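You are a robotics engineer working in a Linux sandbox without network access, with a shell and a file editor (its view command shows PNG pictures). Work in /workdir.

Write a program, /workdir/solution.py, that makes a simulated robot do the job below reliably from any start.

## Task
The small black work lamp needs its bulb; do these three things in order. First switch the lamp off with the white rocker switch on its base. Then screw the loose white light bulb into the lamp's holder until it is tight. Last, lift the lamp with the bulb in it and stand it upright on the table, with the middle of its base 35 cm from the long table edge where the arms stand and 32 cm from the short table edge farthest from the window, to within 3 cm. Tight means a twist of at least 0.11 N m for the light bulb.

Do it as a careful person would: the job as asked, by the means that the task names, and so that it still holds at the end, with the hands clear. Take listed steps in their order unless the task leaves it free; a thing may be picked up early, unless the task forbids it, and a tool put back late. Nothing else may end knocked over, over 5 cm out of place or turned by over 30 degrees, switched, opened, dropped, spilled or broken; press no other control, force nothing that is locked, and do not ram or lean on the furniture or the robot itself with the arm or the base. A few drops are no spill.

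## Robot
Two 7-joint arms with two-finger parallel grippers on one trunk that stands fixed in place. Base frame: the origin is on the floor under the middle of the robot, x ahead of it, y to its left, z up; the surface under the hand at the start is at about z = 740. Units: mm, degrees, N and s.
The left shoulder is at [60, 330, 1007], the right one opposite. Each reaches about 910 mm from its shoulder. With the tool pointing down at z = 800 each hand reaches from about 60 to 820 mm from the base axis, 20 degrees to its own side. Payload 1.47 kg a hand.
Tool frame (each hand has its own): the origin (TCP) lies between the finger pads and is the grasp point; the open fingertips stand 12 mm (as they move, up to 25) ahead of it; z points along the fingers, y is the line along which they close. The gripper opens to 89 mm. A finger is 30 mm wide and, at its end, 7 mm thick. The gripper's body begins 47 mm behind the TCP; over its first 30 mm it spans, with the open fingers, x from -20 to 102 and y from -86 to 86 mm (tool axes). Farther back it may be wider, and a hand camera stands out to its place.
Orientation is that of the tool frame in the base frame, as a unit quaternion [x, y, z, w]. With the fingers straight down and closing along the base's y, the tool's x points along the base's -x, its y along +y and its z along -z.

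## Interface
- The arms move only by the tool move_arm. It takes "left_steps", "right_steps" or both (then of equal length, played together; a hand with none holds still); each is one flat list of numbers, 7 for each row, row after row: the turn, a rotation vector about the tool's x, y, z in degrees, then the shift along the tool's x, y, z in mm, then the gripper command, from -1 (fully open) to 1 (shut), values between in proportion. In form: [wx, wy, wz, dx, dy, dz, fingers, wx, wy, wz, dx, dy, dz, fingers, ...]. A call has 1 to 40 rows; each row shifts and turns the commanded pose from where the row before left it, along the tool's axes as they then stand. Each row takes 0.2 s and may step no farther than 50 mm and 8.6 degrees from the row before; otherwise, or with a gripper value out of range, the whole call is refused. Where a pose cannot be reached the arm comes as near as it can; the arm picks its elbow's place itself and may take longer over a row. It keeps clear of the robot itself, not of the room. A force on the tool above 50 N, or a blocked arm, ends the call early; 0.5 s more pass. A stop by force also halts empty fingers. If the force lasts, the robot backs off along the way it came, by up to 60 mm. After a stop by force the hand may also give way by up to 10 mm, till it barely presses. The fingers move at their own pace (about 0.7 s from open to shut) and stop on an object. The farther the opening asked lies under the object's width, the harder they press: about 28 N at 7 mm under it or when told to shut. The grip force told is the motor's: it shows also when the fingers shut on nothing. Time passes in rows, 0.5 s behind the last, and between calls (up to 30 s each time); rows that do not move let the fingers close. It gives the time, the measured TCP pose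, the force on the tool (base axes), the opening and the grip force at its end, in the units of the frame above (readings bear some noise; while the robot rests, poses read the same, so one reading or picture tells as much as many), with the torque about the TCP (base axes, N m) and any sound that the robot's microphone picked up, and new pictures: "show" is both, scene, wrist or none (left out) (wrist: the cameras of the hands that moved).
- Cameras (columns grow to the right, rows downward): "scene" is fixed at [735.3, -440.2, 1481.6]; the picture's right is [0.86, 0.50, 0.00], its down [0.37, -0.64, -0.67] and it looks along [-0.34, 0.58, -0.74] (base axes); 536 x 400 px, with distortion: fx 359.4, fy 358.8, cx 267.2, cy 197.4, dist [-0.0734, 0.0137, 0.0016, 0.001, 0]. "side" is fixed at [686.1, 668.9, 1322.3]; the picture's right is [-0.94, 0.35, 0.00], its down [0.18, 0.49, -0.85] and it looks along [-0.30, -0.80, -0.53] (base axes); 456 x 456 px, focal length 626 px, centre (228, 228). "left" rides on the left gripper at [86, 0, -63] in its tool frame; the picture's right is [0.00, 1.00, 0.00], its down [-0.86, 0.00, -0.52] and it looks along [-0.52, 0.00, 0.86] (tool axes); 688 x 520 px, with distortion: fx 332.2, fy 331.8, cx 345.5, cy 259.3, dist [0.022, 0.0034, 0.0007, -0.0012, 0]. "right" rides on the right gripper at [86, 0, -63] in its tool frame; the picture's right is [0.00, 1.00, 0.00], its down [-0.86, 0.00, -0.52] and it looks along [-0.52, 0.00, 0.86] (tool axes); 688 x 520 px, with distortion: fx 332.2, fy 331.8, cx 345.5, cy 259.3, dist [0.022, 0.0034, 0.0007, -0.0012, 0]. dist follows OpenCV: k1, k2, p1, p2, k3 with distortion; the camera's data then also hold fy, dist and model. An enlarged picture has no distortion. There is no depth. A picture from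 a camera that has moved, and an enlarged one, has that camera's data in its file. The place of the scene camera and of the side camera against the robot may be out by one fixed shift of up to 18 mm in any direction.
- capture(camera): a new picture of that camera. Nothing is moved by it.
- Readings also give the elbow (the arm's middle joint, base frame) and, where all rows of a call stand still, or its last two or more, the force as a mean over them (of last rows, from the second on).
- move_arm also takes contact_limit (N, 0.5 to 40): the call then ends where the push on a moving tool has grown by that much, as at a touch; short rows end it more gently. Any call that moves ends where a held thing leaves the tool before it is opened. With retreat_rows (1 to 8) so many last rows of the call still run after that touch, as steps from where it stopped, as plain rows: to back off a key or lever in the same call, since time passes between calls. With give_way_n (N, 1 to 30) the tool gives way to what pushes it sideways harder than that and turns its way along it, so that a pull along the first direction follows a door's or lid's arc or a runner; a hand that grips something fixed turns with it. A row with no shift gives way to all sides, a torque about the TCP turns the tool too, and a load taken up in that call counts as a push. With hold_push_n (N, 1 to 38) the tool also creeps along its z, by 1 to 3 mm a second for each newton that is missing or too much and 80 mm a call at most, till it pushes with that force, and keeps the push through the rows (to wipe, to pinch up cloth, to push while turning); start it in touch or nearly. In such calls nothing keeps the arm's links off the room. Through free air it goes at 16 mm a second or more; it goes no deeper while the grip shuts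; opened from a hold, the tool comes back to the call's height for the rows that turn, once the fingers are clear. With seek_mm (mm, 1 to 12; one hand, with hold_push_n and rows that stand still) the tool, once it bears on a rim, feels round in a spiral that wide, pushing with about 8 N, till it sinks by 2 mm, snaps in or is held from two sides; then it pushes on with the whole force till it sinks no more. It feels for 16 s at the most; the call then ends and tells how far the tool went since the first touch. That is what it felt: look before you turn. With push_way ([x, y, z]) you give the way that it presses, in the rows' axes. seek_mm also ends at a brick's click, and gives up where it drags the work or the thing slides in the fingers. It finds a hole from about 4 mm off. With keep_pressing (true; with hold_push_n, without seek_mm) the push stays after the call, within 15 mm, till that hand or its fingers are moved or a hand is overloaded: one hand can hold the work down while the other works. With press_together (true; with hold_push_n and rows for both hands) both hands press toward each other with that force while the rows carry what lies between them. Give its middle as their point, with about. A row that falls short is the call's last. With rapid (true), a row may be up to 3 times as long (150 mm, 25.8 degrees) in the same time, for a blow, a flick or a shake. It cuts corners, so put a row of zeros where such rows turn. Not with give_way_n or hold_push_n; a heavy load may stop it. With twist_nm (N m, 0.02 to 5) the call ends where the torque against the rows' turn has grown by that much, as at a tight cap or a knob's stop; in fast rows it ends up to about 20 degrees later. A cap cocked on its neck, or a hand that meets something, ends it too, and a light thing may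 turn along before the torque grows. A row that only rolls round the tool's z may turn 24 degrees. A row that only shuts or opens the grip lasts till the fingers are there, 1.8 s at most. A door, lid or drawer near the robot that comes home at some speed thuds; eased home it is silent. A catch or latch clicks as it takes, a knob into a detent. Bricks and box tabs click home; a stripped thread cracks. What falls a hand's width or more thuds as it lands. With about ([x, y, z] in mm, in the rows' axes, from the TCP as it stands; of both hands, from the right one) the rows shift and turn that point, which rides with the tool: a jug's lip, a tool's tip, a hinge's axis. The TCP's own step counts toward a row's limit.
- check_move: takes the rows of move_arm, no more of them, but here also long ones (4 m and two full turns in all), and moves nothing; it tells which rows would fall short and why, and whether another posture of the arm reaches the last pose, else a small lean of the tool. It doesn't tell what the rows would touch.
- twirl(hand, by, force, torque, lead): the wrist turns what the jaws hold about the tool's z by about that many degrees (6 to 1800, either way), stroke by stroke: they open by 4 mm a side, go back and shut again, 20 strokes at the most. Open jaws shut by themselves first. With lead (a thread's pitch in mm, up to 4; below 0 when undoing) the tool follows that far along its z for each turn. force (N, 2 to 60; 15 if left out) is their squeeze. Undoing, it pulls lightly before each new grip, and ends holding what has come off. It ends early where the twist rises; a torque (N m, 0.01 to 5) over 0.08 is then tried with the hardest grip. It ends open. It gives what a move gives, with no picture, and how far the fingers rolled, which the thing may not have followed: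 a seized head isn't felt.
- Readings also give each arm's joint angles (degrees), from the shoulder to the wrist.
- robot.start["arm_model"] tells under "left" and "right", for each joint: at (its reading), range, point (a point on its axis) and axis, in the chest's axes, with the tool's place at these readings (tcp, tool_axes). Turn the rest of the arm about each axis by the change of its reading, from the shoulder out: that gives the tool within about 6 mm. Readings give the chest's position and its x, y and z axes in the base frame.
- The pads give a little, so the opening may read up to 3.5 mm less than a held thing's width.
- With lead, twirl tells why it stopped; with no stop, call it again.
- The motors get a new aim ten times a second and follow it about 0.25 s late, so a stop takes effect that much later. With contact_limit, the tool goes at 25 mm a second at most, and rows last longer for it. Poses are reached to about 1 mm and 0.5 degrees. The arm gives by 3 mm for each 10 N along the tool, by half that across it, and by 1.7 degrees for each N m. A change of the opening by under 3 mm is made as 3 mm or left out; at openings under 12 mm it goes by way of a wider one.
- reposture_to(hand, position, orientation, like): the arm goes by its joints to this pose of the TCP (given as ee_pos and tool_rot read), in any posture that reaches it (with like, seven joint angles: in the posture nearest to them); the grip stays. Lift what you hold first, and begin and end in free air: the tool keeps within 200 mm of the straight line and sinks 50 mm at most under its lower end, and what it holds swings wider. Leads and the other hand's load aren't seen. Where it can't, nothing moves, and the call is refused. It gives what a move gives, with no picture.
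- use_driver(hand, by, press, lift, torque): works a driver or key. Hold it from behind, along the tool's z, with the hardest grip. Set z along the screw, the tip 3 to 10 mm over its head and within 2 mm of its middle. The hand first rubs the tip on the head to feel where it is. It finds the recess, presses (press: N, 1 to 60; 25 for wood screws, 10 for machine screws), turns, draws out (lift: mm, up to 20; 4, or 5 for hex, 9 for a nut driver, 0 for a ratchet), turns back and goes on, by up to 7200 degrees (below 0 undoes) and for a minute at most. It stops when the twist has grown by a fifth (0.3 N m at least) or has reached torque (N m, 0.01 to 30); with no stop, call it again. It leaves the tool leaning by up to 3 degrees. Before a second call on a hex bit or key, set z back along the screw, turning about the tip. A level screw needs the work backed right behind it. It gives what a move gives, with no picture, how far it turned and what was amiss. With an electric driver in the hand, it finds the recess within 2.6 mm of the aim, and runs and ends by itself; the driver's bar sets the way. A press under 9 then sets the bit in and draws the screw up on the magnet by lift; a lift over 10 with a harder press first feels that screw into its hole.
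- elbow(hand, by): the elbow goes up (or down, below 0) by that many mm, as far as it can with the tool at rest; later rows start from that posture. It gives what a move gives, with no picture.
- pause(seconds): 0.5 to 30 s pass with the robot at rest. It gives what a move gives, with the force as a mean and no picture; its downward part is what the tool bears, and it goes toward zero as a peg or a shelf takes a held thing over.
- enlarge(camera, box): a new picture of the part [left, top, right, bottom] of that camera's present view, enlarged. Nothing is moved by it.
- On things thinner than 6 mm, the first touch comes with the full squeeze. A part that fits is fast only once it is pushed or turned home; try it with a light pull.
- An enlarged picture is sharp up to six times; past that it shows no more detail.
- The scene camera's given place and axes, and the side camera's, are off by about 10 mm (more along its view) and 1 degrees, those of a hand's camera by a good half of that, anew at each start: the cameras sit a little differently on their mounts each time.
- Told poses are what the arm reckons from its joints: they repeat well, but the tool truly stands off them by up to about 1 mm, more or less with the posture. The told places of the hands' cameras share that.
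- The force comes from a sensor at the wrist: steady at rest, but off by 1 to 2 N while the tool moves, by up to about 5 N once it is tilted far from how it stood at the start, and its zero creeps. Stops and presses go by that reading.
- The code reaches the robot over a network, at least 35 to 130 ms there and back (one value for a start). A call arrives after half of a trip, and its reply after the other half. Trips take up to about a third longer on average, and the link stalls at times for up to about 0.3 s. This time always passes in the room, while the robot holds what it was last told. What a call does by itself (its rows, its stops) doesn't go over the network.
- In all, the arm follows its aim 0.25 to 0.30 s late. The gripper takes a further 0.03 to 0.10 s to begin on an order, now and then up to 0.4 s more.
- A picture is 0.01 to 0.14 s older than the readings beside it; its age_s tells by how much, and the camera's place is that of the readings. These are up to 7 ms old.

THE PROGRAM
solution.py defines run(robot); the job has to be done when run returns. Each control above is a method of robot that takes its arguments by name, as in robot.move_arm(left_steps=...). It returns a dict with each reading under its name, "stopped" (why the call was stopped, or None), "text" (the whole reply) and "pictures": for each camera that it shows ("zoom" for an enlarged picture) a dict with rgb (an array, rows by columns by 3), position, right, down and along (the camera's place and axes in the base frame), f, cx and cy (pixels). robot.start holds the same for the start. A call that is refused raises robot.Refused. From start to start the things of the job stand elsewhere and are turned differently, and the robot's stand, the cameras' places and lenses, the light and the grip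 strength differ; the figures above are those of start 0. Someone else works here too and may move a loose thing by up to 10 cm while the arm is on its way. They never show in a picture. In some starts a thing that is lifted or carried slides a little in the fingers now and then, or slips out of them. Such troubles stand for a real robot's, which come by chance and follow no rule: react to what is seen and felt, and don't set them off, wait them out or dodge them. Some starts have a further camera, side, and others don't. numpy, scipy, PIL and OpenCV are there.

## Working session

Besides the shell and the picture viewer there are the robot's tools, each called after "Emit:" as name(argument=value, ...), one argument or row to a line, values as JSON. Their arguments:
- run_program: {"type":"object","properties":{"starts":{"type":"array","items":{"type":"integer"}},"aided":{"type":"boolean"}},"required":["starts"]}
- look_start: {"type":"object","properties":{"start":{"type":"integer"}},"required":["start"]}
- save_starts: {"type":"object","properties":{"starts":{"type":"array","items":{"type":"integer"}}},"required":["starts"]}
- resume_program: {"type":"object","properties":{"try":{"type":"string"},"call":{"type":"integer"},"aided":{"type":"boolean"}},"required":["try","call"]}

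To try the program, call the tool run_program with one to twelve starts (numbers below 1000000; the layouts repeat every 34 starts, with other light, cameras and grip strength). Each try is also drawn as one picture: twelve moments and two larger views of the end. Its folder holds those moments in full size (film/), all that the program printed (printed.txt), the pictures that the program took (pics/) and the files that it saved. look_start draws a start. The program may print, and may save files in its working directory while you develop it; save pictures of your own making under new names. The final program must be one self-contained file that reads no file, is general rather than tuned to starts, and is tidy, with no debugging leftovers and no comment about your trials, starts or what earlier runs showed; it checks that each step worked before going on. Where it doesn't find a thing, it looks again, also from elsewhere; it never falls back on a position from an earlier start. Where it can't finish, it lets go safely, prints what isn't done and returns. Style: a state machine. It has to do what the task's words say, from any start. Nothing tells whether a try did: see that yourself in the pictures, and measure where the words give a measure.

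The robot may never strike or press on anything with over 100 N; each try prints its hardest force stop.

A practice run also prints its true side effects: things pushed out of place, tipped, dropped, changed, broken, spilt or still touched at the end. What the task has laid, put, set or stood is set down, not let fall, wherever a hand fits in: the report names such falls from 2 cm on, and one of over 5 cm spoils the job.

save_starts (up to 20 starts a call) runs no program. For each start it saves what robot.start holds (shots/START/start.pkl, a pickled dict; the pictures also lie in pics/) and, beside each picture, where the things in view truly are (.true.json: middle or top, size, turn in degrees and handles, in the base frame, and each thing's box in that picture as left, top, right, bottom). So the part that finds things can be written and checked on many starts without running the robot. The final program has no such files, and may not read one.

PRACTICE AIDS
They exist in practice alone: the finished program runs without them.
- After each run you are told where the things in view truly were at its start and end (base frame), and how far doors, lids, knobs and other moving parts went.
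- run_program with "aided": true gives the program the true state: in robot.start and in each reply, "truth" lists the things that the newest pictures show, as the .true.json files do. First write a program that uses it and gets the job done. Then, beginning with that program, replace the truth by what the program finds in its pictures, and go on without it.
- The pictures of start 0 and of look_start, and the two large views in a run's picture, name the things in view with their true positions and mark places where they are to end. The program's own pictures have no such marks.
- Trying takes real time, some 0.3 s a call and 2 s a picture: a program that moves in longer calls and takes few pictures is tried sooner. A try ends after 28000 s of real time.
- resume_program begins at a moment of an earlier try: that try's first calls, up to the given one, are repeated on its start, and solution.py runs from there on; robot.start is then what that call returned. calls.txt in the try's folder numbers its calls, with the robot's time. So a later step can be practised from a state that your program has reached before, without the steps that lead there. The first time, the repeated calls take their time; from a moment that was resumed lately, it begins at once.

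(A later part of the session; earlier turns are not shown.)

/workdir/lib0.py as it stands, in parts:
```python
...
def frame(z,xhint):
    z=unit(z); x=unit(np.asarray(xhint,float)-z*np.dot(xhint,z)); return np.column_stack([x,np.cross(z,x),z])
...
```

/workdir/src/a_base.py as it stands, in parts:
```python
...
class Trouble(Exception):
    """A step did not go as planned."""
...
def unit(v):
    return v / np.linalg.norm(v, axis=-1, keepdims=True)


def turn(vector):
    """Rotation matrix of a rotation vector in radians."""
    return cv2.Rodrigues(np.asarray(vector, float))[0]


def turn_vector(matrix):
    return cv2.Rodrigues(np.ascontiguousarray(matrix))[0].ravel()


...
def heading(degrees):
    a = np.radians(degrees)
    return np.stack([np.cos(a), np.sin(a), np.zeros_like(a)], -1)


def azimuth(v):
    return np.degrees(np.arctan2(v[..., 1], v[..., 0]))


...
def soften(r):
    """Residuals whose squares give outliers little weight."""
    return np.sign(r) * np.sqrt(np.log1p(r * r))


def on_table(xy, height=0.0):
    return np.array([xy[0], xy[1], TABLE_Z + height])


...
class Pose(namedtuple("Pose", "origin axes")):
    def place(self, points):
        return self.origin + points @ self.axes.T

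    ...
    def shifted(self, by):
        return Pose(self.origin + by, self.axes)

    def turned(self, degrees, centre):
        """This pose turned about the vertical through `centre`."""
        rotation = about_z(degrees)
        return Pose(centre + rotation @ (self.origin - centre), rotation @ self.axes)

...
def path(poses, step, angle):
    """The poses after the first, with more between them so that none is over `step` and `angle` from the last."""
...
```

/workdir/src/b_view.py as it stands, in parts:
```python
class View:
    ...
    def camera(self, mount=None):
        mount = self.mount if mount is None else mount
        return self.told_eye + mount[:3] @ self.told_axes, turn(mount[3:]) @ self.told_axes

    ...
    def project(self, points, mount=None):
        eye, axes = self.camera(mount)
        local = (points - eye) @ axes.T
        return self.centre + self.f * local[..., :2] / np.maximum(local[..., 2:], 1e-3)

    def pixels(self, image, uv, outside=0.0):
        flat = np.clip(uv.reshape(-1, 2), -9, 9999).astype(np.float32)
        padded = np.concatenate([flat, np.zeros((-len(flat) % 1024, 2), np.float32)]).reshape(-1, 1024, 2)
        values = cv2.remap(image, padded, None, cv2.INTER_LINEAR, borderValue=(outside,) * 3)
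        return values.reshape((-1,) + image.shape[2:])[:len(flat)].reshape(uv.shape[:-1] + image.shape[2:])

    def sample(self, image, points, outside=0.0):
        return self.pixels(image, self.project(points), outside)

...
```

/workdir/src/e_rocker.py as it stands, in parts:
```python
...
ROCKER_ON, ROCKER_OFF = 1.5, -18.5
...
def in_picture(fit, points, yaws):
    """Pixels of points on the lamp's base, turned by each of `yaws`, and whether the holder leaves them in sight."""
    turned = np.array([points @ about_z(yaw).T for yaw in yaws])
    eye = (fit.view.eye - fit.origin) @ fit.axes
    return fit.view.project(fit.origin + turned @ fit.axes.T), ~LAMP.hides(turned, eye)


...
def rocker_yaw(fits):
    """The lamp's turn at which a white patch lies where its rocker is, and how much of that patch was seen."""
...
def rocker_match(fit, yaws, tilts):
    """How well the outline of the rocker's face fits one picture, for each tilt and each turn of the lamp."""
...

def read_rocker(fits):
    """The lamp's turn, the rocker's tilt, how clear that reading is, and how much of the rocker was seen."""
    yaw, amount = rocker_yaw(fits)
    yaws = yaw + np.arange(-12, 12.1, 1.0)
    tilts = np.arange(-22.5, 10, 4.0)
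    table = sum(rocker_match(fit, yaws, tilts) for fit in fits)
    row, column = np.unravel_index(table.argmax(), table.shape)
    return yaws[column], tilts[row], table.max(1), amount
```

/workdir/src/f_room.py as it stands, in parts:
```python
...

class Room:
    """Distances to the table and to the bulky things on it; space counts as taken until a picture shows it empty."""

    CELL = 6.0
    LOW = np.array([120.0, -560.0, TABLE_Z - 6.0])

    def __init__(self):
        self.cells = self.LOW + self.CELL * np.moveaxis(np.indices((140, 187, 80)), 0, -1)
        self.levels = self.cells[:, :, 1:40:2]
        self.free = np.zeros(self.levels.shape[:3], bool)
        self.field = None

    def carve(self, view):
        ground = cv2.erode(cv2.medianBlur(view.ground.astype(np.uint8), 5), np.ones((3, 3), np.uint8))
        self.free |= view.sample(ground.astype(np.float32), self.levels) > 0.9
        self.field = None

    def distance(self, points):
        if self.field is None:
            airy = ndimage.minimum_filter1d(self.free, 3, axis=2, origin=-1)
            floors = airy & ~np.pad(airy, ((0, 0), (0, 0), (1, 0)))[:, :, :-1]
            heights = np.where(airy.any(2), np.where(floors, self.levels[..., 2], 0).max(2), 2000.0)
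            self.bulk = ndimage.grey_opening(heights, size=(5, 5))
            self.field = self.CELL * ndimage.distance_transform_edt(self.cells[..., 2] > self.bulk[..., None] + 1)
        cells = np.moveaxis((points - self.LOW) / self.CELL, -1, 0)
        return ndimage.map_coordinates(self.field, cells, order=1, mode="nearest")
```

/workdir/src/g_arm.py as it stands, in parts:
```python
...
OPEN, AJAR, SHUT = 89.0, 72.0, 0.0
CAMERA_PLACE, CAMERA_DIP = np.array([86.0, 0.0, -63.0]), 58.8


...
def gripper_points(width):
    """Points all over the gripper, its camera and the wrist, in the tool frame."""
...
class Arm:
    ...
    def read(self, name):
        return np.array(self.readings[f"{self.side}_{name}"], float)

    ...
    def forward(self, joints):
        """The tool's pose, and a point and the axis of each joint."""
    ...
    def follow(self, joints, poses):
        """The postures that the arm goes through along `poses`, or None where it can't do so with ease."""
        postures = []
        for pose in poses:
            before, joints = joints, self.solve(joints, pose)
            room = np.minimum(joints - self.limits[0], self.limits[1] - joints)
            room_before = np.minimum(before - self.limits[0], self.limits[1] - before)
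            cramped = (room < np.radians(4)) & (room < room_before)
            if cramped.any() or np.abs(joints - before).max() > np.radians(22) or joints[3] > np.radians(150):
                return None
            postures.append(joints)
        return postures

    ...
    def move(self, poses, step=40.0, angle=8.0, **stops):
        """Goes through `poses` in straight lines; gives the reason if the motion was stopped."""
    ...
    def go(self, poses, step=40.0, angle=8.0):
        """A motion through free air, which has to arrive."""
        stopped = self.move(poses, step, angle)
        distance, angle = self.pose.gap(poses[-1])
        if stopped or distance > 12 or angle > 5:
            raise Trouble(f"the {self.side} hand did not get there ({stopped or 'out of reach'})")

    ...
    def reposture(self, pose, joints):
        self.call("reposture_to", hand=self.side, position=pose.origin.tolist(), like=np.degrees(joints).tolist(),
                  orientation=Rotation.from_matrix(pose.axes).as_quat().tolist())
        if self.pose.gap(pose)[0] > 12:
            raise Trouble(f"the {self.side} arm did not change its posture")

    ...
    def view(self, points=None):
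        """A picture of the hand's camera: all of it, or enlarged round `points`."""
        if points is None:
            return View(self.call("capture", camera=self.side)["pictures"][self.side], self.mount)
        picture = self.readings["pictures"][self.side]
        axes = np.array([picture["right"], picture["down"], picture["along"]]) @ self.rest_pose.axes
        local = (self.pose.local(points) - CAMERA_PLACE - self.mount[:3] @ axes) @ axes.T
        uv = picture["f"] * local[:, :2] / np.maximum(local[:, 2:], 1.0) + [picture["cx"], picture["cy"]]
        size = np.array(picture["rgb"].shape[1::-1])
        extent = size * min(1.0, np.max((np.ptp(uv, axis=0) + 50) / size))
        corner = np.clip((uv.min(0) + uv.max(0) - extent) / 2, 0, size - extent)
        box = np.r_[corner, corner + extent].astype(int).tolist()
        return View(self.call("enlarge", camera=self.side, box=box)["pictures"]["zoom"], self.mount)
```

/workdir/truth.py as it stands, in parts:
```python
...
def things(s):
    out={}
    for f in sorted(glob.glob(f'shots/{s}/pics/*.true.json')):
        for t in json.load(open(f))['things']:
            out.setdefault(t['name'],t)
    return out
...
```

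```bash
cd /workdir && python - <<'E'
s=open('src/g_arm.py').read()
s=s.replace("joints[3] > np.radians(150)","joints[3] < np.radians(40)")
s=s.replace('''CAMERA_PLACE, CAMERA_DIP = np.array([86.0, 0.0, -63.0]), 58.8
''','''CAMERA_PLACE = np.array([86.0, 0.0, -63.0])
CAMERA_AXES = unit(np.array([[0.0, 1.0, 0.0], [-0.855, 0.0, -0.518], [-0.518, 0.0, 0.855]]))
CAMERA_DIP = 58.8
''')
s=s.replace('''        axes = np.array([picture["right"], picture["down"], picture["along"]]) @ self.rest_pose.axes
        local = (self.pose.local(points) - CAMERA_PLACE - self.mount[:3] @ axes) @ axes.T
''','''        local = (self.pose.local(points) - CAMERA_PLACE) @ CAMERA_AXES.T - self.mount[:3]
''')
open('src/g_arm.py','w').write(s)
s=open('src/b_view.py').read()
s="\n\n# ---------------------------------------------------------------- pictures\n"+s[1:]
open('src/b_view.py','w').write(s)
E
cat > src/d_fit.py <<'E'


class Shape:
    """A solid of revolution: its outline (height, radius), its crisp circles, and a globe round the origin.

    `flanks` are the ranges of height over which its sides show as edges; `marks` are two heights on its axis.
    """

    def __init__(self, outline, circles, flanks, marks, globe=0.0):
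        self.heights, self.radii = np.array(outline, float).T
        self.circles, self.flanks, self.globe = circles, flanks, globe
        self.marks = np.outer(marks, UP)
        height, radius = np.mgrid[-150:200, 0:150]
        self.field = ndimage.distance_transform_edt((radius > self.radius(height)) & (np.hypot(height, radius) >= globe))
        rings = [*outline, *((globe * np.sin(a), globe * np.cos(a)) for a in np.radians([0, 45, 85]) if globe)]
        self.hull = np.concatenate([r * heading(np.arange(0, 360, 30.0)) + h * UP for h, r in rings])

    def radius(self, height):
        return np.interp(height, self.heights, self.radii, left=-1, right=-1)

    def distance(self, points):
        cells = [points[..., 2] + 150, np.hypot(points[..., 0], points[..., 1])]
        return ndimage.map_coordinates(self.field, cells, order=1, mode="nearest")

    def hides(self, points, eye):
        ray = points[..., None, :] + np.arange(2.0, 130.0, 2.0)[:, None] * unit(eye - points)[..., None, :]
        inside = np.hypot(ray[..., 0], ray[..., 1]) < self.radius(ray[..., 2]) - 0.7
        return (inside | (np.linalg.norm(ray, axis=-1) < self.globe - 0.7)).any(-1)

    def contour(self, eye):
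        """Points and tangents of the edges that are seen from `eye`, all in the solid's own frame."""
        points, tangents = [], []
        for height, radius in self.circles:
            out = heading(np.linspace(0, 360, int(20 + radius), endpoint=False))
            points.append(radius * out + height * UP)
            tangents.append(np.cross(UP, out))
        for low, high in self.flanks:
            height = np.arange(low, high, 2.5)
            radius = self.radius(height)
            slope = self.radius(height + 0.5) - self.radius(height - 0.5)
            cosine = (radius + slope * (eye[2] - height)) / np.hypot(*eye[:2])
            seen = np.abs(cosine) < 1
            for sign in (-1, 1):
                out = heading(azimuth(eye) + sign * np.degrees(np.arccos(cosine[seen])))
                points.append(radius[seen, None] * out + height[seen, None] * UP)
                tangents.append(unit(slope[seen, None] * out + UP))
        if self.globe:
            sight, share = unit(eye), self.globe / np.linalg.norm(eye)
            a = unit(np.cross(sight, [0.6, 0.8, 0.0]))
            out = heading(np.arange(0, 360, 6.0)) @ np.array([a, np.cross(sight, a), sight])
            rim = self.globe * (share * sight + np.sqrt(1 - share ** 2) * out)
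            free = (rim[:, 2] > self.heights[-1]) & ~self.hides(rim, 2 * rim - eye)
            points.append(rim[free])
            tangents.append(np.cross(sight, out[free]))
        points, tangents = np.concatenate(points), np.concatenate(tangents)
        seen = ~self.hides(points, eye)
        return points[seen], tangents[seen]


RIM_HEIGHT, CAP_DEPTH = 101.0, 78.3
LAMP = Shape([(0, 38.5), (13, 38.5), (16, 5), (53.4, 5), (53.5, 18.3), (RIM_HEIGHT, 18.3)], flanks=[(56, 99)],
             circles=[(RIM_HEIGHT, 18.35), (RIM_HEIGHT, 13.5), (53.5, 18.3), (1, 38.5), (12.7, 38.5)], marks=(10, RIM_HEIGHT))
BULB = Shape([(-CAP_DEPTH, 12.0), (-53.1, 12.5), (-44, 13.8), (-34, 18.2), (-29, 19.8), (-15, 22.3)], globe=26.9,
             flanks=[(-71, -54), (-52, -18)], circles=[(-53.1, 12.4), (-72.7, 12.0)], marks=(0, -60))


class Thing:
    """A shape at rest in one place, and what the cameras saw of it there."""

    def __init__(self, shape, pose):
        self.shape, self.pose, self.sightings = shape, pose, []

    @property
    def hull(self):
        return self.pose.place(self.shape.hull)

    def distance(self, points):
        return self.shape.distance(self.pose.local(points))

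    def hides(self, points, eye):
        return self.shape.hides(self.pose.local(points), self.pose.local(eye))

    def add(self, fit):
        eye, axes = fit.view.camera()
        self.sightings.append((fit.view, (fit.pose.place(self.shape.marks) - eye) @ axes.T))


class Fit:
    """A shape laid onto the edges of one picture.

    It is sought within `search` mm of the guessed poses and may tilt by about `tilt` degrees; the things in
    `screens` may hide parts of it. `support` is the share of its contour on which an edge was found.
    """

    def __init__(self, view, shape, guesses, search, tilt=1.0, screens=()):
        self.view, self.shape, self.screens = view, shape, screens
        self.scale = view.f / np.linalg.norm(guesses[0].origin - view.eye)
        blurred = cv2.GaussianBlur(np.dstack([view.light, 1.5 * view.blueness]), (0, 0), max(0.25 * self.scale, 0.5))
        self.slopes = [cv2.Sobel(blurred, cv2.CV_32F, *order) * self.scale / 8 for order in ((1, 0), (0, 1))]
        self.pose = guess = max((self.slide(guess, search) for guess in guesses), key=lambda found: found[0])[1]
        for reach in (3.0, 2.0, 1.2, 1.0):
            self.snap(reach)
            self.settle(guess, tilt)
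        self.support = np.sum(np.abs(self.misses(self.pose)) < 0.5) / max(self.count, 50)

    def trace(self, pose):
        """The contour's points in sight, their pixels and its normals there."""
        points, tangents = self.shape.contour(pose.local(self.view.eye))
        uv = self.view.project(pose.place(points))
        along = unit(self.view.project(pose.place(points + 0.1 * tangents)) - uv + 1e-9)
        seen = np.all((uv > 3) & (uv < self.view.size - 4), axis=1)
        for thing in self.screens:
            seen &= ~thing.hides(pose.place(points), self.view.eye)
        return points[seen], uv[seen], along[seen, ::-1] * [1, -1]

    def strength(self, uv, normals):
        across = sum(self.view.pixels(self.slopes[k], uv) * normals[..., k, None] for k in (0, 1))
        return np.linalg.norm(across, axis=-1)

    def slide(self, guess, search):
        steps = np.arange(-search, search + 0.1, 0.6)
        shifts = np.stack(np.meshgrid(steps, steps), -1).reshape(-1, 1, 2) * self.scale
        eye, axes = self.view.camera()
        best = -1.0, guess
        for depth in np.arange(-(search // 5), search // 5 + 1) * 5.0:
            pose = guess.shifted(depth * unit(guess.origin - eye))
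            _, uv, normals = self.trace(pose)
            score = np.tanh(self.strength(uv + shifts, normals) / 0.15).sum(1) / max(len(uv), 50)
            if score.max() > best[0]:
                shift = shifts[score.argmax(), 0] @ axes[:2] * ((pose.origin - eye) @ axes[2]) / self.view.f
                best = score.max(), pose.shifted(shift)
        return best

    def snap(self, reach):
        points, uv, normals = self.trace(self.pose)
        offsets = np.arange(-reach, reach + 0.01, 0.1)
        line = uv[:, None] + self.scale * offsets[:, None] * normals[:, None]
        strength = self.strength(line, normals[:, None])
        peak = np.argmax(strength * np.exp(-(offsets / reach) ** 2), axis=1)
        rows = np.arange(len(uv))
        for _ in range(4):
            around = np.clip(peak[:, None] + [-1, 0, 1], 0, len(offsets) - 1)
            peak = around[rows, strength[rows[:, None], around].argmax(1)]
        good = (strength[rows, peak] > 0.05) & (peak > 0) & (peak < len(offsets) - 1)
        self.count = len(uv)
        self.points, self.normals, self.edges = points[good], normals[good], line[rows, peak][good]

    def misses(self, pose):
        """How far, in mm, the edges found lie from the shape at that pose."""
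        return np.sum((self.view.project(pose.place(self.points)) - self.edges) * self.normals, axis=1) / self.scale

    def settle(self, guess, tilt):
        def moved(x):
            return Pose(self.pose.origin + x[:3], turn(np.radians(x[3:])) @ self.pose.axes)

        def residuals(x):
            pose = moved(x)
            drift = np.degrees(turn_vector(pose.axes @ guess.axes.T))
            return np.r_[soften(self.misses(pose) / 0.3), (pose.origin - guess.origin) / 5, drift / tilt]

        self.pose = moved(least_squares(residuals, np.zeros(6), max_nfev=15).x)


def calibrate(mounts, things):
    """Finds the cameras' mounting errors and the things' places that agree best with all sightings."""
    usual = np.array([4, 4, 10, 0.008, 0.008, 0.008])
    split = 6 * len(mounts)

    def residuals(x):
        trial = {id(mount): error * usual for mount, error in zip(mounts, x[:split].reshape(-1, 6))}
        out = [x[:split]]
        for thing, shift in zip(things, x[split:].reshape(-1, 2)):
            marks = thing.pose.place(thing.shape.marks) + np.r_[shift, 0]
            for view, seen in thing.sightings:
                eye, axes = view.camera(trial[id(view.mount)])
                out.append(2 * soften((((marks - eye) @ axes.T - seen) / [1.0, 1.0, 2.0]).ravel()))
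        return np.concatenate(out)

    x = least_squares(residuals, np.r_[np.ravel(np.divide(mounts, usual)), np.zeros(2 * len(things))], max_nfev=60).x
    for mount, error in zip(mounts, x[:split].reshape(-1, 6)):
        mount[:] = error * usual
    for thing, shift in zip(things, x[split:].reshape(-1, 2)):
        thing.pose = thing.pose.shifted(np.r_[shift, 0])
E
python - <<'E'
s=open('/workdir/src/e_rocker.py').read()
s=s.replace('''    eye = (fit.view.eye - fit.origin) @ fit.axes
    return fit.view.project(fit.origin + turned @ fit.axes.T), ~LAMP.hides(turned, eye)''','''    return fit.view.project(fit.pose.place(turned)), ~LAMP.hides(turned, fit.pose.local(fit.view.eye))''')
a=s.index('def read_rocker')
s=s[:a]+'''def read_rocker(fits):
    """The lamp's turn, and by how much "off" fits better than "on"; None if too little of the rocker was seen."""
    yaw, amount = rocker_yaw(fits)
    if amount < 0.6:
        return None
    yaws = yaw + np.arange(-12, 12.1, 1.0)
    on, off = sum(rocker_match(fit, yaws, (ROCKER_ON, ROCKER_OFF)) for fit in fits)
    return yaws[np.maximum(on, off).argmax()], off.max() - on.max()
'''
open('/workdir/src/e_rocker.py','w').write(s)
s=open('/workdir/src/f_room.py').read()
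a=s.index('class Room')
s=s[:a]+'''class Room:
    """Distances to the bulky things on the table; space counts as taken until a picture shows it empty."""

    CELL = 6.0
    LOW = np.array([120.0, -620.0, TABLE_Z])

    def __init__(self, shoulders):
        self.cells = self.LOW + self.CELL * np.moveaxis(np.indices((140, 207, 80)), 0, -1)
        self.levels = self.cells[:, :, :24:2]
        self.ceiling = np.where(np.min([self.span(s) for s in shoulders], axis=0) < 560, TABLE_Z + 140, 2000.0)
        self.views, self.field = [], None

    def span(self, point):
        return np.linalg.norm(self.cells[:, :, 0, :2] - point[:2], axis=-1)

    def add(self, view):
        ground = cv2.erode(cv2.medianBlur(view.ground.astype(np.uint8), 5), np.ones((3, 3), np.uint8))
        self.views.append((view, ground.astype(np.float32)))
        self.field = None

    def leave_out(self, centre, radius):
        """Takes a thing that is modelled by itself out of the map."""
        self.ceiling[self.span(centre) < radius] = TABLE_Z
        self.field = None

    def distance(self, points):
        if self.field is None:
            free = np.any([view.sample(ground, self.levels) > 0.9 for view, ground in self.views], axis=0)
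            airy = ndimage.minimum_filter1d(free, 3, axis=2, origin=-1)
            floors = airy & ~np.pad(airy, ((0, 0), (0, 0), (1, 0)))[:, :, :-1]
            heights = np.where(airy.any(2), np.where(floors, self.levels[..., 2], 0).max(2), np.inf)
            self.heights = ndimage.grey_opening(np.minimum(heights, self.ceiling), size=(5, 5))
            self.field = self.CELL * ndimage.distance_transform_edt(self.cells[..., 2] > self.heights[..., None] - self.CELL)
        cells = np.moveaxis((points - self.LOW) / self.CELL, -1, 0)
        return ndimage.map_coordinates(self.field, cells, order=1, mode="nearest")
'''
open('/workdir/src/f_room.py','w').write(s)
E
cat > src/h_plan.py <<'E'


# ---------------------------------------------------------------- planning

Option = namedtuple("Option", "arm poses detail", defaults=[None])


class Planner:
    """Picks among ways of doing a step and brings a hand there, clear of the room and of the things in `things`."""

    def __init__(self, arms):
        self.arms = arms
        self.room = Room([arm.shoulder for arm in arms])
        self.things = {}
        self.load = np.zeros((0, 3))
        self.working = set(arms)

    def gaps(self, poses, points):
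        """For each pose, how near these points of the tool come to the room, to the things and to the table."""
        placed = np.array([pose.place(points) for pose in poses])
        near = [thing.distance(placed).min(1) for thing in self.things.values()] + [np.full(len(poses), 150.0)]
        return self.room.distance(placed).min(1), np.min(near, axis=0), placed[..., 2].min(1) - TABLE_Z

    def clear(self, poses, points, margins):
        return all(gap.min() >= margin for gap, margin in zip(self.gaps(poses, points), margins))

    def arm_clear(self, arm, postures, margin=8):
        forearms = np.array([np.linspace(*arm.forward(joints)[1][3:5], 4)[1:] for joints in postures[::2]])
        gaps = [self.room.distance(forearms), forearms[..., 2] - TABLE_Z, *(t.distance(forearms) for t in self.things.values())]
        return np.min(gaps) > 55 + margin

    def passage(self, arm, joints, poses, points):
        """The postures along a way through free air, or None if it is not clear or not in reach."""
        steps = path(poses, 20, 8)
        ends = self.gaps([poses[0], poses[-1]], points)
        margins = [min(wanted, gap.min() - 2) for wanted, gap in zip((25, 20, 20), ends)]
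        postures = self.clear(steps, points, margins) and arm.follow(joints, steps)
        return postures if postures and self.arm_clear(arm, postures) else None

    @staticmethod
    def raised(pose):
        return pose.shifted(max(TABLE_Z + 250 - pose.origin[2], 0) * UP)

    @staticmethod
    def drawn_in(arm, pose):
        out = (pose.origin - arm.shoulder) * [1, 1, 0]
        return Pose(on_table(arm.shoulder + 420 * unit(out), 310), pose.axes)

    def ways_out(self, arm, pose):
        """Ways from `pose` to the free air in front of the shoulder."""
        back = pose.shifted(-70 * pose.axes[:, 2])
        inward = self.drawn_in(arm, pose)
        return [[self.raised(pose), inward], [back, self.raised(back), inward], [inward]]

    def can_work(self, option, joints):
        postures = option.arm.follow(joints, path(option.poses[:1] + option.poses, 20, 8))
        return bool(postures) and self.arm_clear(option.arm, postures)

    def direct_way(self, option, points):
        arm, goal = option.arm, option.poses[0]
        start = arm.pose
        for way in ([goal], [self.raised(start), self.raised(goal), goal]):
            postures = self.passage(arm, arm.joints, [start, *way], points)
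            if postures and self.can_work(option, postures[-1]):
                return way
        return None

    def fresh_way(self, option, points):
        """A posture in free air and the way on from it, planned backward from the work."""
        arm, goal = option.arm, option.poses[0]
        for joints in arm.postures(goal):
            if self.can_work(option, joints):
                for way in self.ways_out(arm, goal):
                    postures = self.passage(arm, joints, [goal, *way], points)
                    if postures:
                        return postures[-1], way[::-1] + [goal]
        return None

    def withdraw(self, arm, points, step=40.0):
        ways = self.ways_out(arm, arm.pose)
        stopped = arm.move(next((w for w in ways if self.passage(arm, arm.joints, [arm.pose, *w], points)), ways[0]), step)
        if stopped:
            raise Trouble(f"the {arm.side} hand could not withdraw ({stopped})")

    def park(self, arm):
        if arm in self.working:
            self.withdraw(arm, gripper_points(arm.opening))
            swing = np.sign(arm.shoulder[1]) * 15 - azimuth(arm.pose.origin - arm.shoulder)
            arm.move([arm.pose.turned(share * swing, arm.shoulder) for share in (0.25, 0.5, 0.75, 1)])
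            self.working.remove(arm)

    def approach(self, options, opening, margins=(10, 4, 6), alone=True, step=40.0):
        """Brings a hand to the first pose of the first option that it can carry out, and gives that option."""
        gripper = gripper_points(opening)
        points = np.r_[gripper, self.load]
        clear = (o for o in options if self.clear(path(o.poses[:1] + o.poses, 20, 15), gripper, margins))
        first = list(itertools.islice(clear, 8))
        direct = ((o, None, self.direct_way(o, points)) for o in first)
        fresh = ((o, *(self.fresh_way(o, points) or (None, None))) for o in itertools.chain(first, clear))
        for option, joints, way in itertools.chain(direct, fresh):
            if way:
                arm = option.arm
                for other in self.arms:
                    if alone and other is not arm:
                        self.park(other)
                self.working.add(arm)
                if joints is not None:
                    self.withdraw(arm, points, step)
                    arm.reposture(way.pop(0), joints)
                if not len(self.load):
                    arm.opening = opening
                arm.go(way, step)
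                return option
        raise Trouble("no clear way was found")
E
```

```text
(no output)
```

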